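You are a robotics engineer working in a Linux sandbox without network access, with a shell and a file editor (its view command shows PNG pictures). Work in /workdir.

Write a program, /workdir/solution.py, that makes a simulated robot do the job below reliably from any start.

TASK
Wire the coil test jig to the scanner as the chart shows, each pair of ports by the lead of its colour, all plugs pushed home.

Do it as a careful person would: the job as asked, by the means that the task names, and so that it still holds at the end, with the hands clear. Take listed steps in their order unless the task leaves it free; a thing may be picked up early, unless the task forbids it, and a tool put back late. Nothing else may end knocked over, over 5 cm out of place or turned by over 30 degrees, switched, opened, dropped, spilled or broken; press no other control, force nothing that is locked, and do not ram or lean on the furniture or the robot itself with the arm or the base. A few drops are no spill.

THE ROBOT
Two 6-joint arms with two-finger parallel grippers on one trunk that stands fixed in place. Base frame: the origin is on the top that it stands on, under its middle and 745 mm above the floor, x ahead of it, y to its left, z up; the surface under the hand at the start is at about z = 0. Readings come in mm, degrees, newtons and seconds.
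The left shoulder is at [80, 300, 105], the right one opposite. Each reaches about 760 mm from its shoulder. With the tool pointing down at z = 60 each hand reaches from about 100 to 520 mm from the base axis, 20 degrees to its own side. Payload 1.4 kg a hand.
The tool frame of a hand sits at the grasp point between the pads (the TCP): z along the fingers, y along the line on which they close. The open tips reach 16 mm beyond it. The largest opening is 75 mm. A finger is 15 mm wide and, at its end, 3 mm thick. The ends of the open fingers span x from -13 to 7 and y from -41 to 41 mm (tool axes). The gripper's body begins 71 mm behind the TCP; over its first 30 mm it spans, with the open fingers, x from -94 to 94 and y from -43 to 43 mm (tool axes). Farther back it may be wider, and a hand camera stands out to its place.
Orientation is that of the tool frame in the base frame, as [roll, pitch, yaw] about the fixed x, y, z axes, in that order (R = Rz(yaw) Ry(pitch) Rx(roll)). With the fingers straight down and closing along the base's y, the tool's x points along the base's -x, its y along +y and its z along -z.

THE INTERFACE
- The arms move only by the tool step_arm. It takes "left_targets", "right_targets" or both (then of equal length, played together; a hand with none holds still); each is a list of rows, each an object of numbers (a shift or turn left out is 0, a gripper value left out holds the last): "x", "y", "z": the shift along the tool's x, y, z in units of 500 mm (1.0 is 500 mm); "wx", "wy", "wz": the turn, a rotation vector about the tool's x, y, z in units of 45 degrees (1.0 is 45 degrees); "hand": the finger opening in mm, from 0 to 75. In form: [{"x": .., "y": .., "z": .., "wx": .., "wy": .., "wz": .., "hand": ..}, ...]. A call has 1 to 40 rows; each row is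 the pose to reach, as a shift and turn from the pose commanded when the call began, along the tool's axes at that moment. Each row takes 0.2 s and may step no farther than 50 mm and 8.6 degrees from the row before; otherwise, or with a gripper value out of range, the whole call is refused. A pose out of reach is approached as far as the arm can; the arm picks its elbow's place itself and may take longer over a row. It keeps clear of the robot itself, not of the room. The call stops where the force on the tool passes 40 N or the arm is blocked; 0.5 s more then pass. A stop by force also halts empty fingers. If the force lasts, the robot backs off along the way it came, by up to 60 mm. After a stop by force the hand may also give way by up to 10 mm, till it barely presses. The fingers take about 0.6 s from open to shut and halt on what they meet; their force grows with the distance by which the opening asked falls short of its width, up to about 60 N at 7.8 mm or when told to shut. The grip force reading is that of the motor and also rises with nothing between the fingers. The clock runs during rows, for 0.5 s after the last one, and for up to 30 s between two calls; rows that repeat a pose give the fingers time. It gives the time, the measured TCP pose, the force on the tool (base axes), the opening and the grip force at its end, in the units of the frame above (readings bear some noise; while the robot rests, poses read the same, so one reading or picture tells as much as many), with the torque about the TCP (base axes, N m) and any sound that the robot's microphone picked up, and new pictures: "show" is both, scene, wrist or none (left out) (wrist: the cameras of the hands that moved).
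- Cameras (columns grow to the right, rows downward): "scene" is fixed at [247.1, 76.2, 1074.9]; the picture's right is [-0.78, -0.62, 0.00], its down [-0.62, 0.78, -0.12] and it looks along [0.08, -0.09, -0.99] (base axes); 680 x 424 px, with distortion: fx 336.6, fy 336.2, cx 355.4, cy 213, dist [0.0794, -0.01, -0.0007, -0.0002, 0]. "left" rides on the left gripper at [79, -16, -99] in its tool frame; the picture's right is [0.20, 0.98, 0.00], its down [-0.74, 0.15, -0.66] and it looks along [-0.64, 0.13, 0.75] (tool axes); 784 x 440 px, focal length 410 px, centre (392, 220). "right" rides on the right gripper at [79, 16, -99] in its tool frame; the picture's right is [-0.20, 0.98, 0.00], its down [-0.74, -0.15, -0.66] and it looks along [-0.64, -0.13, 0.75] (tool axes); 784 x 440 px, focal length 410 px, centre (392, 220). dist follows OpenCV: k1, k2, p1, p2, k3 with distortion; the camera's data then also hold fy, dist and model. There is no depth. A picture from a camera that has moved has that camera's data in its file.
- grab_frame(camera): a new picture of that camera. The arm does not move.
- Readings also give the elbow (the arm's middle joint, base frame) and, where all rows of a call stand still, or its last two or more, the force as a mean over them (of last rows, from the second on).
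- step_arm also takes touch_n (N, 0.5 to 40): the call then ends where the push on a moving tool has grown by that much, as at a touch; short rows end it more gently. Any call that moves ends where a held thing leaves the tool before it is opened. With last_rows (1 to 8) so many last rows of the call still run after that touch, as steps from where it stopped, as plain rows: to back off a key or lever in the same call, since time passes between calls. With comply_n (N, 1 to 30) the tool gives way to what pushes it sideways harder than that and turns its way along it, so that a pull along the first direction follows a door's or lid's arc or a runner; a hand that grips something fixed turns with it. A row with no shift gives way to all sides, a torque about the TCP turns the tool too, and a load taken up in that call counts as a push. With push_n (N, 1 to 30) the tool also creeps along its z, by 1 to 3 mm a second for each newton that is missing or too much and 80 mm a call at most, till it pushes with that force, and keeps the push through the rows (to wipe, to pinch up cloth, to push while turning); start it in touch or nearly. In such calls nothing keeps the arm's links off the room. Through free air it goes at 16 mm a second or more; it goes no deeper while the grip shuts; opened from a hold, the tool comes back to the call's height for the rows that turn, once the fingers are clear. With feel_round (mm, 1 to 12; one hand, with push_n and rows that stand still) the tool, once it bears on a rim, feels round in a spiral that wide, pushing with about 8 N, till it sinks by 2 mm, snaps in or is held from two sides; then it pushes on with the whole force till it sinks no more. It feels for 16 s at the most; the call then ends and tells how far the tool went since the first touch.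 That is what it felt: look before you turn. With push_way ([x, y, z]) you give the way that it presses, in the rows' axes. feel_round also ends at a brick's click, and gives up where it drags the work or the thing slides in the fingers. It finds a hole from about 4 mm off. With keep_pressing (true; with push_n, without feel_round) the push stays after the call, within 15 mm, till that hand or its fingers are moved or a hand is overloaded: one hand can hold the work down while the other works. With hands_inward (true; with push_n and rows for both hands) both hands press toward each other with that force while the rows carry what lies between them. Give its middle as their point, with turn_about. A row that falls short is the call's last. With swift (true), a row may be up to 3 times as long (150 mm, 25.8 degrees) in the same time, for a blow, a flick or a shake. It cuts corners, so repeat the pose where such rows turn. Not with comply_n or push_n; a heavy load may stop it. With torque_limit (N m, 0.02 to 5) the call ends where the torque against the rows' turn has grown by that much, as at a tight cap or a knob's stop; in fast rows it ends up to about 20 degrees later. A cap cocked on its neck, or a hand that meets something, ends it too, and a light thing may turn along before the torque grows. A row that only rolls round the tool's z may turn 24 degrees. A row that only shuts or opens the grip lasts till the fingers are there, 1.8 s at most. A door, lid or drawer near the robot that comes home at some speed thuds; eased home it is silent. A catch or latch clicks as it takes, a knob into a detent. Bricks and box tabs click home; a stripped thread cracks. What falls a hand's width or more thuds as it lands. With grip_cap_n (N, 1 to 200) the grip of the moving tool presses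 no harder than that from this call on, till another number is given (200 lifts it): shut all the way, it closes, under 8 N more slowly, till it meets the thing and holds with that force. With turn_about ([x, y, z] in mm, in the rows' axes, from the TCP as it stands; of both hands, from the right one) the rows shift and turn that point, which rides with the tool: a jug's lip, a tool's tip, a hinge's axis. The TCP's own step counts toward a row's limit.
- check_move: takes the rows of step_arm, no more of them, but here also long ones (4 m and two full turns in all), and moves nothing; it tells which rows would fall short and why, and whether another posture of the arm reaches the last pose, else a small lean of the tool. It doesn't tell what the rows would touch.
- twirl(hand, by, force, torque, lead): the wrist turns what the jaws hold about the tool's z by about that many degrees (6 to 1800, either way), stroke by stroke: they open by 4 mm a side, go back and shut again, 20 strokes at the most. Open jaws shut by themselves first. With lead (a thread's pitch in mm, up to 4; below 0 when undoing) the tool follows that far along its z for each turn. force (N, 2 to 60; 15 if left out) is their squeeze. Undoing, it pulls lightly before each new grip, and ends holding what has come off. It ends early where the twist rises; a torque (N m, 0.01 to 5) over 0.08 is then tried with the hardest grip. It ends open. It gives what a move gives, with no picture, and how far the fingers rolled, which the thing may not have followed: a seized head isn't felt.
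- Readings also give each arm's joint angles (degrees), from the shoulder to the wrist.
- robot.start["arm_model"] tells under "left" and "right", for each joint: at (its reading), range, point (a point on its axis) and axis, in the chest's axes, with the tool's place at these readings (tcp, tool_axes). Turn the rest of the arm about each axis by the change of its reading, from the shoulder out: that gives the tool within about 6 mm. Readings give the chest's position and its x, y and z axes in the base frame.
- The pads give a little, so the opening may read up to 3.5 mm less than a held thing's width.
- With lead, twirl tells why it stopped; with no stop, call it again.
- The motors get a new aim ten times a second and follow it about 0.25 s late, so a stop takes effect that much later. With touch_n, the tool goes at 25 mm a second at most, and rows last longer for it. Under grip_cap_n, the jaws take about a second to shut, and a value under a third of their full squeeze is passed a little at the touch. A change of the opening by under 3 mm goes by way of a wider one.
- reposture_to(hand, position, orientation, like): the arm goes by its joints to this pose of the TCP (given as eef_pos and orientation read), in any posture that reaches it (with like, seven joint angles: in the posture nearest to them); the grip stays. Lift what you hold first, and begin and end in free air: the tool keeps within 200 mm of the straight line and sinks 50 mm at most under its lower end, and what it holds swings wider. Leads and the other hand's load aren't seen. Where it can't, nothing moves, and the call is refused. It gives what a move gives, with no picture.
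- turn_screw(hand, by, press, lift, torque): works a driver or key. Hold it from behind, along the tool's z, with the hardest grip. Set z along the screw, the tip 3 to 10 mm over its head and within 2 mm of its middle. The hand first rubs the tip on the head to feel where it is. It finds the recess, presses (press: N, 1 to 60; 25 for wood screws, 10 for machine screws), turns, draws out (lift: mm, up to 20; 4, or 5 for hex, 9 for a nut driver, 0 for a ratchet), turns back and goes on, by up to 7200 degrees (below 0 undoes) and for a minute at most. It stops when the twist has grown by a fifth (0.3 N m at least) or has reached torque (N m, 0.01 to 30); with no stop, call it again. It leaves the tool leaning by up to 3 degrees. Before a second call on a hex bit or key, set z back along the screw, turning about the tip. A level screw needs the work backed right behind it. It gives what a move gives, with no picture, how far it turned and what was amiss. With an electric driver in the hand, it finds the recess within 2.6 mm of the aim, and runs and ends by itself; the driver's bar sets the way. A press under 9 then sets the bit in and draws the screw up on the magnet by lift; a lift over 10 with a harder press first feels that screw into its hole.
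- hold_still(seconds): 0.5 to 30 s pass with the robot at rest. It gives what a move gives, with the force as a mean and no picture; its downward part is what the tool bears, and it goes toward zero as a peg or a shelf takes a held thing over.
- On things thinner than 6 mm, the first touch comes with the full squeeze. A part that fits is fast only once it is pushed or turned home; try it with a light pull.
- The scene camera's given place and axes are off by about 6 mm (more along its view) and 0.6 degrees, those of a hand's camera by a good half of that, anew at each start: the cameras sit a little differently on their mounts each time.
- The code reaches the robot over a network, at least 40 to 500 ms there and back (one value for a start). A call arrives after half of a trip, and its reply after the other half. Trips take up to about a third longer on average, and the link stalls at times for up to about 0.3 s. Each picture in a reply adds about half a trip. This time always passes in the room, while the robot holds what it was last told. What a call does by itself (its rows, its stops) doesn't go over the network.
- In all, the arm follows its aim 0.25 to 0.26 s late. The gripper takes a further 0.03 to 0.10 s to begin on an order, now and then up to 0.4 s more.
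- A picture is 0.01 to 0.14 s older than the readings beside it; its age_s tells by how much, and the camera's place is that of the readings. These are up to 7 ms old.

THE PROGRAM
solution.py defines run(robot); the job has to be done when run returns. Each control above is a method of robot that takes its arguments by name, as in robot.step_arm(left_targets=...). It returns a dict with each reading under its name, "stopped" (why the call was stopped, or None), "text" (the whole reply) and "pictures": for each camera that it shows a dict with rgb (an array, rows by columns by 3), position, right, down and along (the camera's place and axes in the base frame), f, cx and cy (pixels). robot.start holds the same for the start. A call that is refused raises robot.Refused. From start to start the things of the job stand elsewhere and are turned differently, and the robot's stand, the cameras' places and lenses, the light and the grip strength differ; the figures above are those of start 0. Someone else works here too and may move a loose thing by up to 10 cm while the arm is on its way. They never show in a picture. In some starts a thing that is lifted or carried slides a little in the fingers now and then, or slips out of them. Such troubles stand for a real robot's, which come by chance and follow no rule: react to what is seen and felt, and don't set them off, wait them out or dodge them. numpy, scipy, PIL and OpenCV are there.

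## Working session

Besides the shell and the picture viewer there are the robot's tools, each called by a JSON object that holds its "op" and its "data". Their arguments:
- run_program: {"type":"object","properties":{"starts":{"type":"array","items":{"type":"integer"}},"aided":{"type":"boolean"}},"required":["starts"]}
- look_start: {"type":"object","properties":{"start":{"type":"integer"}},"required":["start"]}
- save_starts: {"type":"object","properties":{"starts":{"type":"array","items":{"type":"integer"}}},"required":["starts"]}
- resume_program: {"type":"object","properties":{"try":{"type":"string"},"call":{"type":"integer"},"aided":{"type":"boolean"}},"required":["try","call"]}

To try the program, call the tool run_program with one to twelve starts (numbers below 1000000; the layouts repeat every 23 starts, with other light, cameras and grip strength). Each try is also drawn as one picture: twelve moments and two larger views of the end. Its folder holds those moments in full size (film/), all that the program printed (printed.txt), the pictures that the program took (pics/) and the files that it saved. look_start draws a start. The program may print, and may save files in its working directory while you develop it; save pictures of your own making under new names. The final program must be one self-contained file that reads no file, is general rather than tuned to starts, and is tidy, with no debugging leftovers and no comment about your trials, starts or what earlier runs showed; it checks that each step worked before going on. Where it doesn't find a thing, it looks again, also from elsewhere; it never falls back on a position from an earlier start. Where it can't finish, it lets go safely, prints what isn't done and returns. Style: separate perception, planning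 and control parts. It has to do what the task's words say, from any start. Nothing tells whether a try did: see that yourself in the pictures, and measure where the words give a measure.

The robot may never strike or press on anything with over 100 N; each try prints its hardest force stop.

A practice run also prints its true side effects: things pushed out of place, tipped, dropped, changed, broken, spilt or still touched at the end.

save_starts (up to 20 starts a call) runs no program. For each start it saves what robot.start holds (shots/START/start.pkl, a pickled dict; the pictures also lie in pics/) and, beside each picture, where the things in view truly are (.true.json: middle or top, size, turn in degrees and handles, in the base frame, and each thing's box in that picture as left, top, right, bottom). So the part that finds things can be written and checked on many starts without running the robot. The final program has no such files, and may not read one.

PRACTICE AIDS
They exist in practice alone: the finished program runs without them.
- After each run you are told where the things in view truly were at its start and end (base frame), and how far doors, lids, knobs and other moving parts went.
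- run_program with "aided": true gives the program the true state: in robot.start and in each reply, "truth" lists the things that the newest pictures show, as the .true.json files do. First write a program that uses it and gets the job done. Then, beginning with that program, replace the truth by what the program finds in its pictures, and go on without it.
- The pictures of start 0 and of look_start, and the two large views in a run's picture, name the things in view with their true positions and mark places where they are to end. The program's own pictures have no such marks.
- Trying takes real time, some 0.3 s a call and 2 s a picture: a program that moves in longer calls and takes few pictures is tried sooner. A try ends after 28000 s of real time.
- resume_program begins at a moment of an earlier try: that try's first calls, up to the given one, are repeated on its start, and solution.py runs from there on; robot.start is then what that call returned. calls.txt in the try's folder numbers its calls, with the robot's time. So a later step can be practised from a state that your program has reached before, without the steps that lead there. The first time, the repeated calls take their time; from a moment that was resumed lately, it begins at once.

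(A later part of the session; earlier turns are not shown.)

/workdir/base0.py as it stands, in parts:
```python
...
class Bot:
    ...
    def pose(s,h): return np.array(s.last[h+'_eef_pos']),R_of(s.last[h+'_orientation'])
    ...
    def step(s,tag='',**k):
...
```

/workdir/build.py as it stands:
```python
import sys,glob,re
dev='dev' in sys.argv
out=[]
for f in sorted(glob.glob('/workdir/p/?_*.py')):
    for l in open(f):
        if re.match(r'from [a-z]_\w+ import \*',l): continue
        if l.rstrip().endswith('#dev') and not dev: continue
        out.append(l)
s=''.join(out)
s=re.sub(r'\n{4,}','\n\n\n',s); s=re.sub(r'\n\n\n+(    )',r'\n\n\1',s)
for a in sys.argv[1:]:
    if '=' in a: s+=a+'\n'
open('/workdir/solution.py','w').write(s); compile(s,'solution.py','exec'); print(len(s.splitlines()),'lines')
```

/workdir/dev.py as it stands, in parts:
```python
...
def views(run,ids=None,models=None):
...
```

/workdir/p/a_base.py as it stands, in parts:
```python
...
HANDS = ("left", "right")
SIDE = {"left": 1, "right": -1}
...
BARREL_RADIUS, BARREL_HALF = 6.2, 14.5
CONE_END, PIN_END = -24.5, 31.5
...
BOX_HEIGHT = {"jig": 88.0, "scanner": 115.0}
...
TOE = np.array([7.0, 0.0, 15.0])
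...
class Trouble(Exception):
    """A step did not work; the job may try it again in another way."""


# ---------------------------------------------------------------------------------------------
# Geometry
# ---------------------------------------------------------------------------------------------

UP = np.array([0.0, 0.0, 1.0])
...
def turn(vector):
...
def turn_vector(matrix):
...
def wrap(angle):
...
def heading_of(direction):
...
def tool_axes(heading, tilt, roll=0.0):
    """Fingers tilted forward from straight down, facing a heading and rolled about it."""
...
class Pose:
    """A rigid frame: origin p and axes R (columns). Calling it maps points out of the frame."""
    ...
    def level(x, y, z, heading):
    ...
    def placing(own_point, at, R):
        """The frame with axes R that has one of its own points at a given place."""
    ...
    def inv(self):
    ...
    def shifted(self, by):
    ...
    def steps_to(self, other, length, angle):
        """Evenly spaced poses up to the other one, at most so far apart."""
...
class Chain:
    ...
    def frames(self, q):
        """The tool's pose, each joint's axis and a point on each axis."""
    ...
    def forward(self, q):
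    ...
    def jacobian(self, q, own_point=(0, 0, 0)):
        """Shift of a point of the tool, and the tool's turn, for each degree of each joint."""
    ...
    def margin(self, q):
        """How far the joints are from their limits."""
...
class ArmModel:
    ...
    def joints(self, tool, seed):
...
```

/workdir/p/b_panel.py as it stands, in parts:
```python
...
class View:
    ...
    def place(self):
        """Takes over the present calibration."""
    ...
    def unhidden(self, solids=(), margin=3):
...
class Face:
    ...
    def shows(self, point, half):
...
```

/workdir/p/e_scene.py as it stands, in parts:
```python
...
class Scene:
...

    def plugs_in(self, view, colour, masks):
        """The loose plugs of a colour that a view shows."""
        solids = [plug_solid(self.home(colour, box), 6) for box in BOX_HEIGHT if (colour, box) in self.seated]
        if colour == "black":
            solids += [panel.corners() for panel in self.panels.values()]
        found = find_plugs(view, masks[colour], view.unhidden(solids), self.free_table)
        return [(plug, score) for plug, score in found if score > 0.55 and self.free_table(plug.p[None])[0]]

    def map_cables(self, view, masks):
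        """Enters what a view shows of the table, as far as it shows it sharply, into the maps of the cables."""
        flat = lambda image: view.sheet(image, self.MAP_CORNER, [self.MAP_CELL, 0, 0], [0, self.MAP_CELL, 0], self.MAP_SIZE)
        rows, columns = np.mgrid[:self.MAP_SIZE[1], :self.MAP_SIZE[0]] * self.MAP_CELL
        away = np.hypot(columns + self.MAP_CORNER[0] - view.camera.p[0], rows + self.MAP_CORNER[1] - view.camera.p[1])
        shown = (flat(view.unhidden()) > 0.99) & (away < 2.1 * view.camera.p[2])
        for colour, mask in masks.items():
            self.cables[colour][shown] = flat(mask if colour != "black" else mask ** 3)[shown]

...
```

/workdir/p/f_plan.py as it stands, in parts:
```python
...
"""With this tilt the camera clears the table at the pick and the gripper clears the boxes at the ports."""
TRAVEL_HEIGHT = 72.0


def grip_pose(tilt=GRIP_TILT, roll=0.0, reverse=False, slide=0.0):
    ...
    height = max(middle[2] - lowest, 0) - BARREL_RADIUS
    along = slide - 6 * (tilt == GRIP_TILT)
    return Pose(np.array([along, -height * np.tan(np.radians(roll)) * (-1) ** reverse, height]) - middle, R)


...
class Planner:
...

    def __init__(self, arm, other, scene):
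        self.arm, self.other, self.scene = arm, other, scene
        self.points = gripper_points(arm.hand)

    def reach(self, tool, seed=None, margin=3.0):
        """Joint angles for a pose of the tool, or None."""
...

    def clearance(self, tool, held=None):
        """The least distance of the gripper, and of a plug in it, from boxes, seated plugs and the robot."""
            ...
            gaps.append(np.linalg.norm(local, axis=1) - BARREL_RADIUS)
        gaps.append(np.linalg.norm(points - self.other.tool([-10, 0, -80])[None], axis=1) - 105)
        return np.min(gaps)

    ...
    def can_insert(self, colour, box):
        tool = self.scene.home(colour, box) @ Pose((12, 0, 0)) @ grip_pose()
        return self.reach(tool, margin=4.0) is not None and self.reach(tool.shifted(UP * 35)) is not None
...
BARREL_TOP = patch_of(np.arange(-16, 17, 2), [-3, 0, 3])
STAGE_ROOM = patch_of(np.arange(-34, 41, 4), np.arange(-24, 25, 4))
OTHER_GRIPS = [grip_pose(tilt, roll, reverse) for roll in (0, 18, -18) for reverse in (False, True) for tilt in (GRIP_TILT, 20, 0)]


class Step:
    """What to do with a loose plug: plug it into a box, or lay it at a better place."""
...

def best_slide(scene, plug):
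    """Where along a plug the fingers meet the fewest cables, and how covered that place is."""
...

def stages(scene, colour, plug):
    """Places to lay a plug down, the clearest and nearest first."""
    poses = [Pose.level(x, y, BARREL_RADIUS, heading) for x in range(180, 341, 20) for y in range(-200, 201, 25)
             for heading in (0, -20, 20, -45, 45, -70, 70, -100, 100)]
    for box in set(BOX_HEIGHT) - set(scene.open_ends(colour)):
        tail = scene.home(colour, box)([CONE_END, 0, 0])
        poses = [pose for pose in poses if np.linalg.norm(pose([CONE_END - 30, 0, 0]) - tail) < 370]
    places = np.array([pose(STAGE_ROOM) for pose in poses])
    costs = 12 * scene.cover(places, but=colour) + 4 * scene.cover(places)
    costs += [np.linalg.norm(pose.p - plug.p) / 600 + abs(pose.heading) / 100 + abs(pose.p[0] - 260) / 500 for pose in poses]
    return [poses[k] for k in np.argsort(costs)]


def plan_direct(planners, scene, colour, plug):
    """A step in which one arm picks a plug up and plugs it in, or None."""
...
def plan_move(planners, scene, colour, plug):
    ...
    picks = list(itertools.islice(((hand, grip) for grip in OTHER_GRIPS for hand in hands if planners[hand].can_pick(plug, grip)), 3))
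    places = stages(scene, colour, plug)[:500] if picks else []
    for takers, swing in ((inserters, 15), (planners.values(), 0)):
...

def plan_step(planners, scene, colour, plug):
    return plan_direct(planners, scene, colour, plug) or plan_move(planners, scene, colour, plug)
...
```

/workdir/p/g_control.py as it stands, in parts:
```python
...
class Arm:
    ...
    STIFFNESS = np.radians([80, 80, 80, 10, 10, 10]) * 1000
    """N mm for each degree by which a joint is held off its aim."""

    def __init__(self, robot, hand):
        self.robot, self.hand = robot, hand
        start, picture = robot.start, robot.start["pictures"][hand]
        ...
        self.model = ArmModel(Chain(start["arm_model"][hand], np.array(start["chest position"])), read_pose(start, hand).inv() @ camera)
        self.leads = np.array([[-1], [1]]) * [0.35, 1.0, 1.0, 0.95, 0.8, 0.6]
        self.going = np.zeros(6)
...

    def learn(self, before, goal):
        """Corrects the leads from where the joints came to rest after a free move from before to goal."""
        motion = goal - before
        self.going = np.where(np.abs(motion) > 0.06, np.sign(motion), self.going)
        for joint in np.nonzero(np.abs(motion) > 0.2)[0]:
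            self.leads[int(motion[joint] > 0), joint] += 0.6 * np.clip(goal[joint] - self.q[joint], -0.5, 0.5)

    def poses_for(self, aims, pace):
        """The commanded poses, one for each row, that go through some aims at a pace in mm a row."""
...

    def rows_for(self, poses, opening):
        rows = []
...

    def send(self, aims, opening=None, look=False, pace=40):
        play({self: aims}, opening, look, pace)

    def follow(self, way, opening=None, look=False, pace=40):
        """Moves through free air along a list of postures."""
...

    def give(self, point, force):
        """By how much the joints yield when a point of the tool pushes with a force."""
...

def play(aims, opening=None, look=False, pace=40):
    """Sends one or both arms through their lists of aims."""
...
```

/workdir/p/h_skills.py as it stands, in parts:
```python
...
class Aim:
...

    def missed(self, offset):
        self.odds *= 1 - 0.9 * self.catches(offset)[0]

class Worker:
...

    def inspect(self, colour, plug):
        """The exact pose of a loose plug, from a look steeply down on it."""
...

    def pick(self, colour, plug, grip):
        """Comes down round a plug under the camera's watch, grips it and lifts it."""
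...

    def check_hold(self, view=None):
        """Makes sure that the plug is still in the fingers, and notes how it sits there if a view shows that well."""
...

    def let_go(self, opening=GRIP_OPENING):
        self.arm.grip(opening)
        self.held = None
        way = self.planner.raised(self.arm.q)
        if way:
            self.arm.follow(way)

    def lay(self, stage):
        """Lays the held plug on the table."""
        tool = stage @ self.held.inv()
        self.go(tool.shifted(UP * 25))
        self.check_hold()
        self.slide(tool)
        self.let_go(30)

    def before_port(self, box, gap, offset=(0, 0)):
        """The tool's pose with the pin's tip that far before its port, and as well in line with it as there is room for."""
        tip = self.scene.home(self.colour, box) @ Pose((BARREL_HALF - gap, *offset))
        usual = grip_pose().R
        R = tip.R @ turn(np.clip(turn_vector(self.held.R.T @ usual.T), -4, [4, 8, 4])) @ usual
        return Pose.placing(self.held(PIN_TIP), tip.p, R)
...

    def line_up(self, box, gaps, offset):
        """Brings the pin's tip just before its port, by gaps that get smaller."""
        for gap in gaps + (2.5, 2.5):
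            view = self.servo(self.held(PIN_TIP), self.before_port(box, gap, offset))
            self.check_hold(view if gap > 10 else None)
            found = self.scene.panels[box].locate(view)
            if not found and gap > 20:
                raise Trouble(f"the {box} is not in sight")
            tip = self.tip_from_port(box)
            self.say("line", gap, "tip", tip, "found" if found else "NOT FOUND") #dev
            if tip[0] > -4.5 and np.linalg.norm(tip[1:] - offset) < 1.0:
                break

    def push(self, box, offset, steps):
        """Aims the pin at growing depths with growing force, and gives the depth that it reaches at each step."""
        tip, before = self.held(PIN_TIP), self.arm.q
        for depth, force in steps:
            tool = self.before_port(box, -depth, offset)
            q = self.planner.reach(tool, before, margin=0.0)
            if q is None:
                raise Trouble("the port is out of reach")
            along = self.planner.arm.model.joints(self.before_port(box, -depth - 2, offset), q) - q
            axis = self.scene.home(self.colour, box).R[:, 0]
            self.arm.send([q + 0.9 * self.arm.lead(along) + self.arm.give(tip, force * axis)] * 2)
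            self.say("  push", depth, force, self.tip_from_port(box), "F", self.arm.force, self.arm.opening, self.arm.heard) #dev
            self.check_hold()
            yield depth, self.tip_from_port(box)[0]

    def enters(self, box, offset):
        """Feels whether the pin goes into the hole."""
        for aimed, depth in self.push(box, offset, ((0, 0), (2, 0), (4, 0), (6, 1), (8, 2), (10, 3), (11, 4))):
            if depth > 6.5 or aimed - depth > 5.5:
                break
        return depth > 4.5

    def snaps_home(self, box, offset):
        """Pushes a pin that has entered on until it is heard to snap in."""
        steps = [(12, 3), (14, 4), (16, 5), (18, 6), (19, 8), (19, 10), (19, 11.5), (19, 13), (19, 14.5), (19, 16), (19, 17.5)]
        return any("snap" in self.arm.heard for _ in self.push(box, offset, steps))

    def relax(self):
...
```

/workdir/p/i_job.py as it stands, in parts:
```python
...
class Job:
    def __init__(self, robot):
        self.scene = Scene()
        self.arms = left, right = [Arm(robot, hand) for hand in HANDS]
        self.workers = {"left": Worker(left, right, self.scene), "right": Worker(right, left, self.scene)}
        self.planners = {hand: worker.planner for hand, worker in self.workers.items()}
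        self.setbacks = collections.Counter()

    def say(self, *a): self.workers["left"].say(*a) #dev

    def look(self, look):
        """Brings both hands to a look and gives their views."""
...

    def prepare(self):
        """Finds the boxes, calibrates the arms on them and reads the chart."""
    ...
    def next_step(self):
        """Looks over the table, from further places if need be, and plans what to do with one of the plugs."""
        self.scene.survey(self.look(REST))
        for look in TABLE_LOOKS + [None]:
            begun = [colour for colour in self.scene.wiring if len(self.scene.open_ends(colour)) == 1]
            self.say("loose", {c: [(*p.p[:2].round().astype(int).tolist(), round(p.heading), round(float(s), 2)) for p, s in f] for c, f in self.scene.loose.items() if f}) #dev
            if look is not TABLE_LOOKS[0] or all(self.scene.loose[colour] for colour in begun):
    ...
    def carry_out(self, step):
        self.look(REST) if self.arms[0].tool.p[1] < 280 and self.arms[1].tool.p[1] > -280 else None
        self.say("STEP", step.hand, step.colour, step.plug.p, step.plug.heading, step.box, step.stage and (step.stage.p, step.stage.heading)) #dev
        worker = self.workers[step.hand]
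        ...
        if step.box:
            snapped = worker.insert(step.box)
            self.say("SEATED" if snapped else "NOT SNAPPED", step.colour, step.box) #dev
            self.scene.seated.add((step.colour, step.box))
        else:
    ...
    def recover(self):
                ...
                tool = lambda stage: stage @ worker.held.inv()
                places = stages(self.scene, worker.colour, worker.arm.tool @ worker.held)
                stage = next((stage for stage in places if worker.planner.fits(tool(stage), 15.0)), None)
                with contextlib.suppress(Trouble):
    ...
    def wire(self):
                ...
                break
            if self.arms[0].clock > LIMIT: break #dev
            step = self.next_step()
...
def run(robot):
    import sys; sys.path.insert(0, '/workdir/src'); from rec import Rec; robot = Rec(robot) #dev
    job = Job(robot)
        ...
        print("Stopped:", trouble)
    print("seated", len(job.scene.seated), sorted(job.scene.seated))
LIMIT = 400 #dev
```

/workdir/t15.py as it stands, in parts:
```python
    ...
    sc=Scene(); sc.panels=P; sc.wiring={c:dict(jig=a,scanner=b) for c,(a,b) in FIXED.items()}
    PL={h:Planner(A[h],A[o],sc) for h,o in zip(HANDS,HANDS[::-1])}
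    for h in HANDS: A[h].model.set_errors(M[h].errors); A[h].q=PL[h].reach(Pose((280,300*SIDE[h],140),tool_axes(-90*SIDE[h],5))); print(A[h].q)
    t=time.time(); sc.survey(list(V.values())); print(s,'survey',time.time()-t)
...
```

```bash
cd /workdir; python - <<'E'
def edit(f,*pairs):
    s=open('/workdir/p/'+f).read()
    for a,b in pairs:
        if isinstance(a,tuple):
            i=s.index(a[0]); j=s.index(a[1],i) if a[1] else len(s); s=s[:i]+b+s[j:]
        else:
            assert s.count(a)==1,(a,s.count(a)); s=s.replace(a,b)
    open('/workdir/p/'+f,'w').write(s)
import inspect
open('/workdir/ed.py','w').write('''def edit(f,*pairs):
    s=open('/workdir/p/'+f).read()
    for a,b in pairs:
        if isinstance(a,tuple):
            i=s.index(a[0]); j=s.index(a[1],i) if a[1] else len(s); s=s[:i]+b+s[j:]
        else:
            assert s.count(a)==1,(a,s.count(a)); s=s.replace(a,b)
    open('/workdir/p/'+f,'w').write(s)
''')
edit('e_scene.py',(("    def plugs_in","    def map_cables"),'''    def plugs_in(self, view, colour, masks):
        """The loose plugs of a colour that a view shows."""
        seated = [self.home(colour, box) for box in BOX_HEIGHT if (colour, box) in self.seated]
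        boxes = [panel.corners() for panel in self.panels.values()] if colour == "black" else []

        def allowed(points):
            rays = points - view.camera.p
            rays /= np.linalg.norm(rays, axis=1, keepdims=True)
            off_seated = [np.linalg.norm(np.cross(rays, plug.p - view.camera.p), axis=1) > 24 for plug in seated]
            return np.all([self.free_table(points), *off_seated], axis=0)

        found = find_plugs(view, masks[colour], view.unhidden(boxes), allowed)
        return [(plug, score) for plug, score in found if score > 0.55 and allowed(plug.p[None])[0]]

'''))
edit('f_plan.py',
("    def __init__(self, arm, other, scene):\n        self.arm, self.other, self.scene = arm, other, scene","    def __init__(self, arm, scene):\n        self.arm, self.scene = arm, scene"),
(("    def reach(self","    def clearance"),'''    def twist(self, tool):
        """The bearing of the wrist from the shoulder, and about how far the hand is turned from it."""
        bearing = heading_of(tool([-45, 0, -165]) - self.arm.model.chain.points[0])
        return bearing, wrap(heading_of(tool.R[:, 1]) - 90 - bearing)

    def reach(self, tool, seed=None, margin=3.0):
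        """Joint angles for a pose of the tool, or None."""
        if seed is None:
            bearing, twist = np.multiply(self.twist(tool), SIDE[self.arm.hand])
            seed = np.array([-bearing, 20, 90, 40, 90, np.clip(twist, -100, 100)])
        q = self.arm.model.joints(tool, seed)
        if self.arm.model.chain.margin(q) < margin:
            return None
        elbow, wrist = self.arm.model.chain.frames(q)[2][2:4]
        return q if np.linalg.norm(np.linspace(elbow, wrist, 12)[:, :2], axis=1).min() > POLE_CLEARANCE + 2 * margin else None

'''),
("TRAVEL_HEIGHT = 72.0\n","TRAVEL_HEIGHT = 72.0\nPOLE_CLEARANCE = 80.0\n"),
("        gaps.append(np.linalg.norm(points - self.other.tool([-10, 0, -80])[None], axis=1) - 105)\n","        gaps.append(290 + SIDE[self.arm.hand] * y)\n"),
("STAGE_ROOM = patch_of(np.arange(-34, 41, 4), np.arange(-24, 25, 4))","STAGE_ROOM = patch_of(np.arange(-30, 31, 4), np.arange(-20, 21, 4))"),
(("class Step:","def best_slide"),'''Step = collections.namedtuple("Step", "hand colour plug grip box stage", defaults=(None, None))
"""What to do with a loose plug: plug it into a box, or lay it at a stage, which is a better place."""


'''),
(("def stages(","def plan_direct"),'''def stages(scene, colour, plug):
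    """Places to lay a plug down, each with a cost that is low where the table is clear and the way is short."""
    poses = [Pose.level(x, y, BARREL_RADIUS, heading) for x in range(200, 361, 20) for y in range(-200, 201, 20)
             for heading in (0, -15, 15, -30, 30, -50, 50, -75, 75, -100, 100)]
    for box in set(BOX_HEIGHT) - set(scene.open_ends(colour)):
        tail = scene.home(colour, box)([CONE_END, 0, 0])
        poses = [pose for pose in poses if np.linalg.norm(pose([CONE_END - 30, 0, 0]) - tail) < 370]
    places = np.array([pose(STAGE_ROOM) for pose in poses])
    costs = 10 * scene.cover(places, but=colour) + 3 * scene.cover(places)
    return poses, costs + [np.linalg.norm(pose.p - plug.p) / 1000 for pose in poses]


'''),
(("    places = stages(","def plan_step"),'''    poses, costs = stages(scene, colour, plug)
    for takers in inserters, planners.values():
        for hand, grip in picks:
            spare = lambda planner, tool: 115 - abs(planner.twist(tool)[1])
            giving = np.array([spare(planners[hand], pose @ grip) for pose in poses])
            taking = np.array([max(spare(taker, pose @ USUAL_GRIP) for taker in takers) for pose in poses])
            order = np.argsort(costs + np.maximum(70 - taking, 0) / 25)
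            for stage in [poses[k] for k in order if giving[k] > 0 and taking[k] > 10][:150]:
                if planners[hand].fits(stage @ grip, 15.0) and any(taker.fits(stage @ USUAL_GRIP, 15.0) for taker in takers):
                    return Step(hand, colour, plug, grip, stage=stage)
    return None


'''),
("OTHER_GRIPS = [","USUAL_GRIP = grip_pose()\nOTHER_GRIPS = ["),
("Pose((12, 0, 0)) @ grip_pose()","Pose((12, 0, 0)) @ USUAL_GRIP"),
("    along = slide - 6 * (tilt == GRIP_TILT)","    along = slide - 7.5 * (tilt == GRIP_TILT)"),
)
edit('g_control.py',
(("    def learn(","    def poses_for"),'''    def learn(self, before, goal):
        """Corrects the leads from where the joints came to rest after a free move from before to goal."""
        motion = goal - before
        for joint in np.nonzero(np.abs(motion) > 0.3)[0]:
            self.leads[int(motion[joint] > 0), joint] += 0.25 * np.clip(goal[joint] - self.q[joint], -0.6, 0.6)

'''),
(("    def follow(","    def give"),'''    def follow(self, way, opening=None, look=False, free=True):
        """Moves along a list of postures; free tells that it ends in free air."""
        before = ([self.q] + way)[-2]
        self.send(self.aims_for(way), opening, look)
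        self.going = np.where(np.abs(way[-1] - before) > 0.06, np.sign(way[-1] - before), self.going)
        if free:
            self.learn(before, way[-1])

    def grip(self, opening, bias=0.0):
        """Opens or shuts the fingers, with the joints held midway but for a bias."""
        self.send([self.q + self.lead(np.zeros(6)) + bias] * 4, opening)

    def correction(self, point, goal, weights):
        """The posture that best brings a point of the tool to where it is at a goal pose. A joint that moves
        stops only roughly where it should, so only those move whose help is worth that."""
        weigh = np.diag([0, 0, 0, 0.5, 0.5, 0.5])
        weigh[:3, :3] = weights
        J = weigh @ self.model.chain.jacobian(self.q * self.model.gains + self.model.offsets, point) * self.model.gains
        miss = weigh @ np.r_[goal(point) - self.tool(point), turn_vector(goal.R @ self.tool.R.T)]
        options = []
        for moving in itertools.product((0, 1), repeat=6):
            motion = np.linalg.solve((J * moving).T @ (J * moving) + 0.05 * np.eye(6), (J * moving).T @ miss)
            scatter = (self.SCATTER * np.where(motion * self.going < 0, 1.4, 1) + np.maximum(1.5 * self.SCATTER - np.abs(motion), 0)) * moving
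            options.append((np.sum((J @ motion - miss) ** 2) + np.sum((J * scatter) ** 2), motion))
        return self.q + min(options, key=lambda option: option[0])[1]

'''),
('''    """N mm for each degree by which a joint is held off its aim."""
''','''    """N mm for each degree by which a joint is held off its aim."""
    SCATTER = np.array([0.12, 0.28, 0.33, 0.25, 0.2, 0.2])
    """Degrees by which a joint that slips and sticks misses its goal."""
'''),
("[0.35, 1.0, 1.0, 0.95, 0.8, 0.6]","[0.38, 1.05, 1.05, 1.0, 0.78, 0.62]"),
(("    def poses_for","    def rows_for"),'''    def poses_for(self, aims):
        """The commanded poses, one for each row, that go through some aims."""
        poses = [self.command]
        for aim in aims:
            poses += poses[-1].steps_to(self.model.chain.forward(aim), 40, 8.3)
        return poses[1:]

'''),
(("    def send(","    def follow("),'''    def send(self, aims, opening=None, look=False):
        play({self: aims}, opening, look)

'''),
(("def play(",None),'''def play(aims, opening=None, look=False):
    """Sends one or both arms through their lists of aims, so that they arrive together."""
    poses = {arm: arm.poses_for(way) for arm, way in aims.items()}
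    count = max(map(len, poses.values()))
    poses = {arm: [arm.command] * (count - len(way)) + way for arm, way in poses.items()}
    robot = next(iter(aims)).robot
    for first in range(0, count, 40):
        rows = {arm.hand + "_targets": arm.rows_for(way[first:first + 40], opening) for arm, way in poses.items()}
        try:
            reply = robot.step_arm(**rows, show="wrist" if look and first + 40 >= count else "none")
        except robot.Refused as refusal:
            reply = {**robot.hold_still(seconds=0.5), "stopped": refusal}
        short = "out of reach" in reply["text"]
        if short or reply["stopped"]: print("   !!", reply["stopped"], [(k, v) for k, v in reply.items() if "reach" in k]) #dev
        for arm in aims:
            arm.note(reply)
        astray = max(np.linalg.norm(arm.reading.p - arm.command.p) for arm in aims)
        for arm in aims if short or reply["stopped"] else ():
            arm.take_up()
        if reply["stopped"]:
            raise Trouble(f"a move was stopped: {reply['stopped']}")
        if short and astray > 12:
            raise FellShort("a move fell short")
'''))
edit('a_base.py',('''another way."""
''','''another way."""


class FellShort(Trouble):
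    """An arm did not get to where it was sent."""
'''))
edit('h_skills.py',
(("    def __init__(self, arm, other","    def inspect"),'''    def __init__(self, arm, scene):
        self.arm, self.scene, self.planner = arm, scene, Planner(arm, scene)
        self.partner = self.held = self.colour = None
        self.away = Pose((270, 385 * SIDE[arm.hand], 160), tool_axes(0, 20))

    def say(self, *a): print(f"{self.arm.clock:7.1f} #{self.arm.robot.n - 1} {self.arm.hand[0]}", *[np.round(x, 1) if isinstance(x, (np.ndarray, float)) else x for x in a], flush=True) #dev

    def make_way(self, goal):
        """Gets out of the way if the other hand is to come near."""
        if np.linalg.norm(self.arm.tool.p - goal.p) < 340 and np.linalg.norm(self.arm.tool.p - self.away.p) > 25:
            self.arm.follow(self.planner.route(self.away))

    def go(self, goal, opening=None, look=False):
        self.partner.make_way(goal)
        try:
            self.arm.follow(self.planner.route(goal, self.held), opening, look)
        except FellShort:
            self.partner.make_way(self.partner.arm.tool)
            self.arm.follow(self.planner.route(goal, self.held), opening, look)

    def slide(self, goal, look=False, free=True):
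        way = self.planner.line(self.arm.q, goal)
        if way is None:
            raise Trouble("a straight move is out of reach")
        self.arm.follow(way, look=look, free=free)

    def servo(self, point, goal, weights=np.eye(3), free=True):
        """A short move that brings a point of the tool to where it is at a goal pose, and a new view."""
        if np.linalg.norm(goal(point) - self.arm.tool(point)) > 22:
            self.slide(goal, True, free)
        else:
            self.arm.follow([self.arm.correction(point, goal, weights)], look=True, free=free)
        return self.arm.view()

    def rise(self, by, look=False):
        """Lifts the hand by a shift, or by as much of it as the arm can."""
        ways = (self.planner.line(self.arm.q, self.arm.tool.shifted(share * np.asarray(by))) for share in (1, 0.6, 0.3))
        self.arm.follow(next(filter(None, ways), [self.arm.q]), look=look)

'''),
(("    def pick(","    def check_hold"),'''    def come_round(self, colour, plug, grip):
        """Lowers the open fingers round a plug under the camera's watch; gives the plug's pose as last seen."""
        self.go((plug @ grip).shifted(UP * 25), GRIP_OPENING, look=True)
        view, reach = self.arm.view(), 8
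        for tries_left in range(7, -1, -1):
            seen, share = track_plug(view, colour_masks(view)[colour], plug, reach)
            moved = plug.inv()(seen.p) #dev
            if share > 0.3:
                plug, reach = Pose.level(*seen.p, seen.heading), 4
            elif reach > 4:
                raise Trouble("the plug is not under the fingers")
            along, across, height = plug.inv()(self.arm.tool(TOE)) - grip(TOE)
            self.say("track", moved, "share", round(share, 2), "miss", np.array([along, across, height])) #dev
            in_line = abs(along) < 3.5 and abs(across) < 4
            if in_line and height < (3.2 if tries_left > 4 else 5.5):
                return plug
            down = height < 15 and (in_line or height > 6) and abs(across) < 5
            view = self.servo(TOE, (plug @ grip).shifted(UP * (0.5 if down else 11)), free=not down)
        raise Trouble("the fingers do not get round the plug")

    def pick(self, colour, plug, grip):
        """Grips a plug, with the fingertips bearing lightly on the table, and lifts it."""
        plug = self.come_round(colour, plug, grip)
        held = self.arm.tool.inv() @ plug
        lower = self.arm.correction(TOE, self.arm.tool.shifted(-UP * 6), np.eye(3)) - self.arm.q
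        self.arm.grip(0, bias=0.25 * lower + 0.6 * (self.arm.lead(lower) - self.arm.lead(0 * lower)))
        pitch = turn_vector(grip.R @ held.R)[1]
        self.colour, self.held = colour, Pose(held.p * [1, 0, 1], grip.R.T @ turn([0, pitch, 0])) @ Pose((-1.5, 0, 0))
        self.say("gripped", self.arm.opening) #dev
        if not 9.5 < self.arm.opening < 12.5:
            self.let_go()
            raise Trouble("the fingers did not close on the plug alone")
        self.rise(UP * 35, look=True)
        self.check_hold(self.arm.view())

'''),
(("    def let_go(","    def before_port"),'''    def let_go(self, opening=GRIP_OPENING):
        self.arm.grip(opening)
        self.held = None
        self.rise(UP * 30)

    def lay(self, stage):
        """Lays the held plug on the table. It is drawn there lengthwise, so that its cable does not swing it round."""
        tool = stage @ self.held.inv()
        starts = [(stage @ Pose((-back, 0, 20)) @ self.held.inv()) for back in (110, 85, 60, 35, 0)]
        start = next((pose for pose in starts if self.planner.fits(pose, 10.0)), starts[-1])
        self.say("lay drag", np.linalg.norm(start.p - tool.p)) #dev
        self.go(start)
        self.check_hold()
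        self.slide(tool.shifted(UP * 15))
        self.slide(tool.shifted(UP * 1.5), free=False)
        self.let_go(30)

'''),
("        usual = grip_pose().R\n","        usual = USUAL_GRIP.R\n"),
(("    def line_up(",None),'''    def line_up(self, box, gaps, offset):
        """Brings the pin's tip close before its port, by gaps that get smaller."""
        panel = self.scene.panels[box]
        for gap in gaps:
            view = self.servo(self.held(PIN_TIP), self.before_port(box, gap, offset), np.diag([0.5, 1, 1]) @ panel.pose.R.T)
            self.check_hold(view if gap > 10 else None)
            found = panel.locate(view)
            if not found and gap > 20:
                raise Trouble(f"the {box} is not in sight")
            tip = self.tip_from_port(box)
            self.say("line", gap, "tip", tip, "found" if found else "NOT FOUND") #dev
            if tip[0] > -8 and np.linalg.norm(tip[1:] - offset) < 1.5:
                break

    def push(self, box, offset, steps):
        """Aims the pin at growing depths with growing force; after each step, gives that depth and where the tip is."""
        tip, port, R = self.held(PIN_TIP), self.scene.home(self.colour, box), self.arm.tool.R
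        posture = lambda depth: self.planner.reach(Pose.placing(tip, port([BARREL_HALF + depth, *offset]), R), self.arm.q, margin=0.0)
        for depth, force in steps:
            goal, beyond = posture(depth), posture(depth + 2)
            if goal is None or beyond is None:
                raise Trouble("the port is out of reach")
            self.arm.send([goal + self.arm.lead(beyond - goal) + self.arm.give(tip, force * port.R[:, 0])])
            self.say("  push", depth, force, self.tip_from_port(box), "F", self.arm.force, self.arm.opening, self.arm.heard) #dev
            self.check_hold()
            yield depth, self.tip_from_port(box)

    def enters(self, box, aim, offset):
        """Feels whether the pin goes into the hole."""
        path = []
        for depth, tip in self.push(box, offset, ((-2, 0), (0, 0), (2, 0), (4, 0), (6, 1), (8, 2), (10, 3), (12, 4))):
            path.append(tip)
            if tip[0] > 7.5:
                return True
            if depth - tip[0] > 6:
                break
        aim.missed([tip[1:] for tip in path if tip[0] > path[-1][0] - 1.5])
        return False

    def snaps_home(self, box):
        """Pushes a pin that has entered on until it is heard to snap in."""
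        steps = [(13, 3.5), (16, 5), (18, 6), (19, 8), (19, 9.5), (19, 11), (19, 12.5), (19, 14), (19, 15.5), (19, 17)]
        for _, tip in self.push(box, self.tip_from_port(box)[1:], steps):
            if "snap" in self.arm.heard:
                return True
            if tip[0] > PIN_LENGTH + 8:
                break
        return False

    def relax(self):
        self.arm.send([self.arm.q + self.arm.lead(np.zeros(6))])

    def insert(self, box):
        """Pushes the held plug home in its port of a box and lets go of it."""
        self.face_port(box)
        aim, gaps, pushes = Aim(), (32, 15, 5, 5), 0
        for _ in range(9):
            offset = aim.best()
            self.line_up(box, gaps, offset)
            entered = self.enters(box, aim, offset)
            snapped = entered and self.snaps_home(box)
            self.relax()
            if snapped:
                self.arm.grip(20)
                self.held = None
                self.rise(self.scene.panels[box].pose.R @ [-10, 0, 28], look=True)
                view = self.arm.view() #dev
                self.scene.panels[box].locate(view); home = self.scene.home(self.colour, box) #dev
                seen, share = track_plug(view, colour_masks(view)[self.colour], home, 4); self.say("after", home.inv()(seen.p), round(share, 2)) #dev
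                return
            self.say("MISSED", offset, entered) #dev
            pushes += entered
            if entered:
                self.slide(self.before_port(box, 10 - self.tip_from_port(box)[0] + PIN_LENGTH, self.tip_from_port(box)[1:]), look=True)
                self.scene.panels[box].locate(self.arm.view(), widely=True)
            if pushes > 1:
                break
            gaps = (15, 5, 5)
        self.slide(self.before_port(box, 30))
        raise Trouble("the plug does not go home")
'''),
("""    def missed(self, offset):
        self.odds *= 1 - 0.9 * self.catches(offset)[0]""","""    def missed(self, offsets):
        self.odds *= 1 - 0.85 * self.catches(offsets).max(axis=0)"""))
edit('i_job.py',
(("        self.arms = left, right","        self.planners ="),'''        self.arms = [Arm(robot, hand) for hand in HANDS]
        left, right = [Worker(arm, self.scene) for arm in self.arms]
        left.partner, right.partner = right, left
        self.workers = {"left": left, "right": right}
'''),
(("    def look(self","    def prepare"),'''    def aims_for(self, look, planner):
        arm, side = planner.arm, SIDE[planner.arm.hand]
        goal = Pose((look.x, side * look.y, look.z), tool_axes(side * look.heading, look.tilt, side * look.roll))
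        goal = next((lower for lower in (goal.shifted(-UP * by) for by in range(0, 50, 8)) if planner.reach(lower) is not None), goal)
        there = np.linalg.norm(arm.tool.p - goal.p) < 12 and np.linalg.norm(turn_vector(goal.R.T @ arm.tool.R)) < 6
        return [arm.q + arm.lead(np.zeros(6))] * 3 if there else arm.aims_for(planner.route(goal))

    def look(self, look):
        """Brings both hands to a look and gives their views."""
        for _ in range(3):
            with contextlib.suppress(FellShort):
                play({planner.arm: self.aims_for(look, planner) for planner in self.planners.values()}, look.opening, look=True)
                break
        return [arm.view() for arm in self.arms]

'''),
("        self.look(REST) if self.arms[0].tool.p[1] < 280 and self.arms[1].tool.p[1] > -280 else None\n",""),
("            self.look(REST)\n            worker","            worker"),
(("            snapped = worker","            self.scene.seated.add"),'''            worker.insert(step.box)
            self.say("SEATED", step.colour, step.box) #dev
'''),
('''                places = stages(self.scene, worker.colour, worker.arm.tool @ worker.held)
                stage = next((stage for stage in places if''','''                poses, costs = stages(self.scene, worker.colour, worker.arm.tool @ worker.held)
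                stage = next((stage for stage in (poses[k] for k in np.argsort(costs)) if'''),
("    def say(self, *a): self.workers[\"left\"].say(*a) #dev","    def say(self, *a): max(self.workers.values(), key=lambda w: w.arm.clock).say(*a) #dev"),
("if self.arms[0].clock > LIMIT","if max(a.clock for a in self.arms) > LIMIT"),
("self.say(\"loose\", {c: [(*p.p[:2].round().astype(int).tolist(), round(p.heading), round(float(s), 2)) for p, s in f] for c, f in self.scene.loose.items() if f})","self.say(\"loose\", ' '.join(c[:3] + ''.join('(%d,%d,%d;%.2f)' % (*p.p[:2], p.heading, s) for p, s in f) for c, f in self.scene.loose.items() if f))"),
("    print(\"seated\"","    if True: print('\\n' * 3000) #dev\n    print(\"seated\""),
)
E
export OMP_NUM_THREADS=1; sed -i 's/Planner(A\[h\],A\[o\],sc)/Planner(A[h],sc)/; s/tool_axes(-90\*SIDE\[h\],5)))/tool_axes(-90*SIDE[h],5)),margin=-9)/' t15.py; python t15.py | tail -n +11 | grep None,; python build.py dev LIMIT=520
```

```text
   green [402.8 -12.5] -99 ('left', None, (array([340., -20.]), np.float64(-75.0))) 14 0.14 0.01
   black [ 236.7 -278.7] 86 ('right', None, (array([ 240., -200.]), np.float64(-50.00000000000001))) 6 0.14 0.00
   black [ 211.6 -279.8] 80 ('right', None, (array([ 220., -200.]), np.float64(-75.0))) 8 0.14 0.00
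   green [400.8 239.7] -93 ('left', None, (array([360., 180.]), np.float64(-29.999999999999996))) 6 0.15 0.01
   blue [221.8 164.5] -65 ('left', None, (array([220., 120.]), np.float64(-29.999999999999996))) 16 0.15 0.01
   blue [ 73.2 -77.3] -82 ('right', None, (array([ 200., -100.]), np.float64(-75.0))) 18 0.16 0.02
1513 lines
```

```bash
cd /workdir; python - <<'E'
from ed import edit
edit('f_plan.py',("costs + [np.linalg.norm(pose.p - plug.p) / 1000 for pose in poses]","costs + [np.linalg.norm(pose.p - plug.p) / 1000 + abs(wrap(pose.heading - plug.heading)) / 150 for pose in poses]"))
edit('i_job.py',("    if True: print('\\n' * 3000) #dev\n","    sys.stdout = out; print('troubles', sum(job.setbacks.values())) #dev\n"),
("robot = Rec(robot) #dev","robot = Rec(robot); out, sys.stdout = sys.stdout, open('dev.txt', 'w', buffering=1) #dev"),
(", sorted(job.scene.seated))",")"))
E
export OMP_NUM_THREADS=1; python t15.py | tail -n +11 | grep None,; python build.py dev LIMIT=520
```

```text
   green [402.8 -12.5] -99 ('left', None, (array([ 260., -100.]), np.float64(-100.0))) 14 0.16 0.01
   black [ 236.7 -278.7] 86 ('right', None, (array([ 240., -120.]), np.float64(75.0))) 6 0.15 0.00
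   black [ 211.6 -279.8] 80 ('right', None, (array([ 240., -120.]), np.float64(75.0))) 8 0.15 0.00
   green [400.8 239.7] -93 ('left', None, (array([280., 100.]), np.float64(-75.0))) 6 0.17 0.00
   blue [221.8 164.5] -65 ('left', None, (array([240., 120.]), np.float64(-75.0))) 16 0.16 0.01
   blue [ 73.2 -77.3] -82 ('right', None, (array([ 200., -100.]), np.float64(-75.0))) 18 0.16 0.02
1513 lines
```

{"op": "run_program", "data": {"starts": [0,12,21,2], "aided": true}}

```text
start 0: the program ran to its end; ended at 591 s after 289 calls; force stops 0; side effects: none; picture: runs/018_start0/film.png
truly, at the start (base frame, mm): coil scanner middle [497.0, -210.0, 58.0], turned -90.0 degrees; red lead middle [299.0, -227.0, 2.0]; red plug middle [309.0, -82.0, 6.0], turned 156.0 degrees; red plug middle [336.0, -91.0, 6.0], turned -12.0 degrees; yellow lead middle [354.0, -313.0, 4.0]; yellow plug middle [357.0, -171.0, 6.0], turned -174.0 degrees; yellow plug middle [384.0, -173.0, 6.0], turned -15.0 degrees; blue lead middle [217.0, 216.0, 2.0]; blue plug middle [204.0, 73.0, 6.0], turned -7.0 degrees; blue plug middle [176.0, 79.0, 6.0], turned -12.0 degrees; green lead middle [397.0, 124.0, 2.0]; green plug middle [402.0, -20.0, 6.0], turned -176.0 degrees; green plug middle [374.0, -18.0, 6.0], turned -7.0 degrees; orange lead middle [247.0, 220.0, 4.0]; orange plug middle [274.0, 74.0, 6.0], turned -174.0 degrees; orange plug middle [233.0, 80.0, 6.0], turned -172.0 degrees
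truly, at the end (base frame, mm): coil scanner middle [500.0, -226.0, 58.0], turned -93.0 degrees; red lead middle [259.0, -160.0, 9.0]; red plug middle [228.0, 9.0, 13.0], turned -42.0 degrees; red plug middle [441.0, -154.0, 42.0], turned -92.0 degrees; yellow lead middle [267.0, -182.0, 18.0]; yellow plug middle [437.0, -222.0, 42.0], turned 108.0 degrees; yellow plug middle [276.0, 2.0, 42.0], turned 148.0 degrees; blue lead middle [216.0, 216.0, 2.0]; blue plug middle [189.0, 76.0, 6.0], turned -17.0 degrees; blue plug middle [176.0, 79.0, 6.0], turned -12.0 degrees; green lead middle [252.0, 20.0, 4.0]; green plug middle [320.0, -87.0, 6.0], turned 62.0 degrees; green plug middle [368.0, -57.0, 6.0], turned 64.0 degrees; orange lead middle [225.0, 192.0, 4.0]; orange plug middle [213.0, 47.0, 6.0], turned 4.0 degrees; orange plug middle [199.0, 57.0, 6.0], turned -9.0 degrees
troubles 2
seated 3

start 12: the program ran to its end; ended at 532 s after 298 calls; force stops 0; side effects: none; picture: runs/018_start12/film.png
truly, at the start (base frame, mm): coil scanner middle [497.0, -10.0, 58.0], turned -90.0 degrees; red lead middle [318.0, -20.0, 6.0]; red plug middle [341.0, 119.0, 6.0], turned -8.0 degrees; red plug middle [369.0, 114.0, 6.0], turned -9.0 degrees; yellow lead middle [270.0, -180.0, 4.0]; yellow plug middle [343.0, -56.0, 6.0], turned 148.0 degrees; yellow plug middle [365.0, -72.0, 6.0], turned 147.0 degrees; blue lead middle [168.0, 299.0, 2.0]; blue plug middle [242.0, 176.0, 6.0], turned -82.0 degrees; blue plug middle [216.0, 164.0, 6.0], turned 21.0 degrees; green lead middle [378.0, 383.0, 2.0]; green plug middle [392.0, 240.0, 6.0], turned -173.0 degrees; green plug middle [364.0, 240.0, 6.0], turned -3.0 degrees; orange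 lead middle [267.0, 397.0, 2.0]; orange plug middle [278.0, 254.0, 6.0], turned -164.0 degrees; orange plug middle [249.0, 255.0, 6.0], turned -5.0 degrees
truly, at the end (base frame, mm): coil scanner middle [506.0, -21.0, 58.0], turned -93.0 degrees; red lead middle [286.0, -66.0, 6.0]; red plug middle [352.0, 49.0, 7.0], turned 169.0 degrees; red plug middle [373.0, 50.0, 8.0], turned 150.0 degrees; yellow lead middle [361.0, 12.0, 17.0]; yellow plug middle [320.0, 65.0, 12.0], turned -36.0 degrees; yellow plug middle [444.0, -18.0, 42.0], turned -96.0 degrees; blue lead middle [165.0, 295.0, 2.0]; blue plug middle [232.0, 168.0, 6.0], turned 17.0 degrees; blue plug middle [214.0, 163.0, 6.0], turned 25.0 degrees; green lead middle [235.0, 133.0, 5.0]; green plug middle [313.0, 14.0, 6.0], turned 37.0 degrees; green plug middle [353.0, 77.0, 6.0], turned -89.0 degrees; orange lead middle [244.0, 279.0, 2.0]; orange plug middle [269.0, 100.0, 6.0], turned 19.0 degrees; orange plug middle [228.0, 208.0, 6.0], turned -146.0 degrees
troubles 2
seated 3

start 21: the program ran to its end; ended at 531 s after 232 calls; force stops 0; side effects: none; picture: runs/018_start21/film.png
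truly, at the start (base frame, mm): coil scanner middle [498.0, -210.0, 58.0], turned -90.0 degrees; red lead middle [338.0, -221.0, 4.0]; red plug middle [351.0, -84.0, 6.0], turned 158.0 degrees; red plug middle [379.0, -83.0, 6.0], turned 5.0 degrees; yellow lead middle [356.0, -437.0, 3.0]; yellow plug middle [349.0, -293.0, 6.0], turned -11.0 degrees; yellow plug middle [381.0, -296.0, 6.0], turned -176.0 degrees; blue lead middle [84.0, 60.0, 2.0]; blue plug middle [111.0, -80.0, 6.0], turned -102.0 degrees; blue plug middle [83.0, -83.0, 6.0], turned 0.0 degrees; green lead middle [308.0, 107.0, 2.0]; green plug middle [319.0, -37.0, 6.0], turned -174.0 degrees; green plug middle [291.0, -36.0, 6.0], turned -5.0 degrees; orange lead middle [218.0, 121.0, 2.0]; orange plug middle [234.0, -21.0, 6.0], turned -164.0 degrees; orange plug middle [206.0, -22.0, 6.0], turned -3.0 degrees
truly, at the end (base frame, mm): coil scanner middle [496.0, -210.0, 58.0], turned -89.0 degrees; red lead middle [325.0, 16.0, 20.0]; red plug middle [429.0, 184.0, 42.0], turned -90.0 degrees; red plug middle [433.0, -143.0, 42.0], turned -89.0 degrees; yellow lead middle [356.0, -437.0, 3.0]; yellow plug middle [349.0, -293.0, 6.0], turned -6.0 degrees; yellow plug middle [381.0, -296.0, 6.0], turned -177.0 degrees; blue lead middle [84.0, 60.0, 2.0]; blue plug middle [111.0, -80.0, 6.0], turned -102.0 degrees; blue plug middle [83.0, -83.0, 6.0], turned 0.0 degrees; green lead middle [306.0, 99.0, 2.0]; green plug middle [321.0, -41.0, 6.0], turned -12.0 degrees; green plug middle [307.0, -45.0, 6.0], turned 2.0 degrees; orange lead middle [271.0, 118.0, 11.0]; orange plug middle [427.0, 49.0, 42.0], turned -85.0 degrees; orange plug middle [216.0, -22.0, 6.0], turned 8.0 degrees
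troubles 1
seated 5

start 2: the program ran to its end; ended at 567 s after 346 calls; force stops 0; side effects: none; picture: runs/018_start2/film.png
truly, at the start (base frame, mm): coil scanner middle [497.0, -210.0, 58.0], turned -90.0 degrees; red lead middle [300.0, -239.0, 2.0]; red plug middle [253.0, -103.0, 6.0], turned -178.0 degrees; red plug middle [280.0, -97.0, 6.0], turned 18.0 degrees; yellow lead middle [378.0, -219.0, 2.0]; yellow plug middle [332.0, -83.0, 6.0], turned 28.0 degrees; yellow plug middle [360.0, -77.0, 6.0], turned -171.0 degrees; blue lead middle [181.0, 128.0, 4.0]; blue plug middle [156.0, -14.0, 6.0], turned -15.0 degrees; blue plug middle [129.0, -4.0, 6.0], turned -17.0 degrees; green lead middle [391.0, 191.0, 4.0]; green plug middle [411.0, 48.0, 6.0], turned -176.0 degrees; green plug middle [379.0, 50.0, 6.0], turned -3.0 degrees; orange lead middle [230.0, 127.0, 2.0]; orange plug middle [257.0, -11.0, 6.0], turned -175.0 degrees; orange plug middle [229.0, -20.0, 6.0], turned 2.0 degrees
truly, at the end (base frame, mm): coil scanner middle [495.0, -209.0, 58.0], turned -91.0 degrees; red lead middle [330.0, -194.0, 7.0]; red plug middle [243.0, -73.0, 6.0], turned 27.0 degrees; red plug middle [388.0, -60.0, 7.0], turned -70.0 degrees; yellow lead middle [379.0, -51.0, 23.0]; yellow plug middle [413.0, 142.0, 42.0], turned -89.0 degrees; yellow plug middle [432.0, -208.0, 42.0], turned 87.0 degrees; blue lead middle [198.0, 116.0, 4.0]; blue plug middle [155.0, -21.0, 6.0], turned -14.0 degrees; blue plug middle [130.0, -5.0, 6.0], turned 170.0 degrees; green lead middle [371.0, -73.0, 44.0]; green plug middle [430.0, -276.0, 42.0], turned -91.0 degrees; green plug middle [413.0, 74.0, 42.0], turned 92.0 degrees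; orange lead middle [230.0, 127.0, 2.0]; orange plug middle [257.0, -11.0, 6.0], turned -174.0 degrees; orange plug middle [229.0, -19.0, 6.0], turned 4.0 degrees
troubles 1
seated 5
```

```bash
cd /workdir; cat > ev.sh <<'E'
#!/bin/bash
# events of a run
for r in "$@"; do echo "== $r"; grep -E 'step|SEATED|TROUBLE|MISSED|!!|after|no plan|drag|gripped|panels|Stopped|NOT' runs/$r/dev.txt | sed -E 's/np.float64//g; s/array//g; s/ +/ /g; s/None //g' | cut -c1-150; done
E
chmod +x ev.sh; ./ev.sh 018_start0 018_start12
```

```text
== 018_start0
 43.1 #11 l panels [('scanner', ([ 451., -207., 42.]), (0.4)), ('jig', ([435., 72., 42.]), (1.1))] 18
 61.1 #13 l step left green [406. -17.6 5.4] -90.6 (([340. , -20. , 6.2]), (-75.0)) 0.0
 77.1 #19 l gripped 10.9
 79.0 #20 l lay drag 111.8
 100.7 #27 r step right yellow [ 362.7 -173.4 6.2] 92.1 scanner 0.0
 109.7 #31 r gripped 10.7
 145.0 #55 r MISSED [0. 0.] True
 167.3 #74 r after [-0.7 -0.1 0.4] 0.8
 167.3 #74 r SEATED yellow scanner
 186.3 #77 l step left yellow [ 390.7 -171.4 6.3] 67.0 (([ 280. , -100. , 6.2]), (75.0)) -180.0
 198.9 #82 l gripped 10.9
 200.8 #83 l lay drag 111.8
 223.7 #90 r step right yellow [277.2 -95.4 6.1] 81.7 jig 0.0
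 231.9 #94 r gripped 10.7
 261.3 #108 r MISSED [0. 0.] False
 274.1 #119 r MISSED [ 0. -0.5] False
 286.7 #130 r MISSED [ 0. -0.5] False
 309.7 #150 r after [0.6 0.1 1.2] 0.9
 309.7 #150 r SEATED yellow jig
 322.8 #152 r step right red [341.5 -93.1 5.8] 77.3 scanner 0.0
 331.5 #156 r gripped 10.9
 365.7 #181 r MISSED [0. 0.] True
 388.6 #200 r after [-0.2 -0.1 0.5] 0.9
 388.6 #200 r SEATED red scanner
 400.6 #202 r step right red [314.7 -84.7 5.7] 81.2 (([360. , -80. , 6.2]), (-15.000000000000002)) 0.0
 413.0 #208 r gripped 10.9
 414.9 #209 r lay drag 111.8
 456.8 #219 l step left red [359.7 -76.8 5.5] -8.6 jig 0.0
 468.1 #224 l gripped 10.9
 !! stopped in row 1 (left hand): the arm was blocked; the commanded pose is now the measured one []
 501.6 #249 l TROUBLE a move was stopped: stopped in row 1 (left hand): the arm was blocked; the commanded pose is now the measured one
 501.6 #249 l lay drag 111.8
 !! stopped in row 7 (left hand): the held thing left the tool; the commanded pose is now the measured one []
 526.3 #257 r step right black [ 240.5 -282.1 6. ] 72.7 scanner 0.0
 537.2 #262 r gripped 10.7
 !! stopped in row 1 (right hand): the arm was blocked; the commanded pose is now the measured one []
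 568.5 #283 r TROUBLE a move was stopped: stopped in row 1 (right hand): the arm was blocked; the commanded pose is now the measured one
 568.5 #283 r lay drag 111.8
== 018_start12
 37.8 #10 l panels [('jig', ([424., 273., 42.]), (1.4)), ('scanner', ([451., -13., 42.]), (-0.2))] 16
 53.8 #12 l step left green [400.7 240.8 5.6] -87.5 (([280. , 100. , 6.2]), (-75.0)) 0.0
 63.4 #17 l gripped 10.7
 65.2 #18 l lay drag 111.8
 88.3 #25 r step right yellow [366.2 -76.8 5.8] 54.3 scanner 0.0
 96.8 #29 r gripped 10.7
 132.2 #53 r MISSED [0. 0.] True
 144.5 #64 r MISSED [0. 0.] False
 155.7 #75 r MISSED [-0.5 0. ] False
 175.6 #94 r after [0.5 0.5 0.9] 0.8
 175.6 #94 r SEATED yellow scanner
 197.0 #97 l step left yellow [ 383.7 -143.1 5.9] -9.5 jig 0.0
 204.9 #101 l gripped 10.7
 239.3 #126 l MISSED [0. 0.] True
 258.2 #143 l after [0.4 0.1 1.1] 0.8
 258.2 #143 l SEATED yellow jig
 263.9 #144 l no plan green [412.3 183.8 6.1]
 267.1 #145 l step left purple [316. 252.4 5.8] -89.5 jig 0.0
 277.3 #150 l gripped 10.7
 311.2 #174 l MISSED [0. 0.] True
 333.4 #194 l after [ 3.9 0.3 -1. ] 0.9
 333.4 #194 l SEATED purple jig
 347.9 #197 l step left green [380.6 235.6 5.5] -18.1 jig 0.0
 351.7 #198 l TROUBLE the plug is not under the fingers
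 360.6 #200 l step left purple [347.3 248.7 5.8] -67.0 scanner 0.0
 373.9 #207 l gripped 11.0
 !! [('left hand out of reach, approached as far as the arm can', 'row 2 (row 2: joint 4 at its end (1 is at the shoulder); short by 17.0 mm and 6.0 d
 407.2 #217 l MISSED [0. 0.] False
 417.3 #222 l MISSED [0. 0.] False
 426.5 #227 l MISSED [0. 0.] False
 435.4 #232 l MISSED [0. 0.] False
 444.2 #237 l MISSED [0. 0.] False
 452.9 #242 l MISSED [0. 0.] False
 461.6 #247 l MISSED [0. 0.] False
 482.6 #267 l MISSED [0. 0.] True
 505.5 #289 l MISSED [0. 0.] True
 509.2 #291 l TROUBLE the plug does not go home
 509.2 #291 l lay drag 111.8
```

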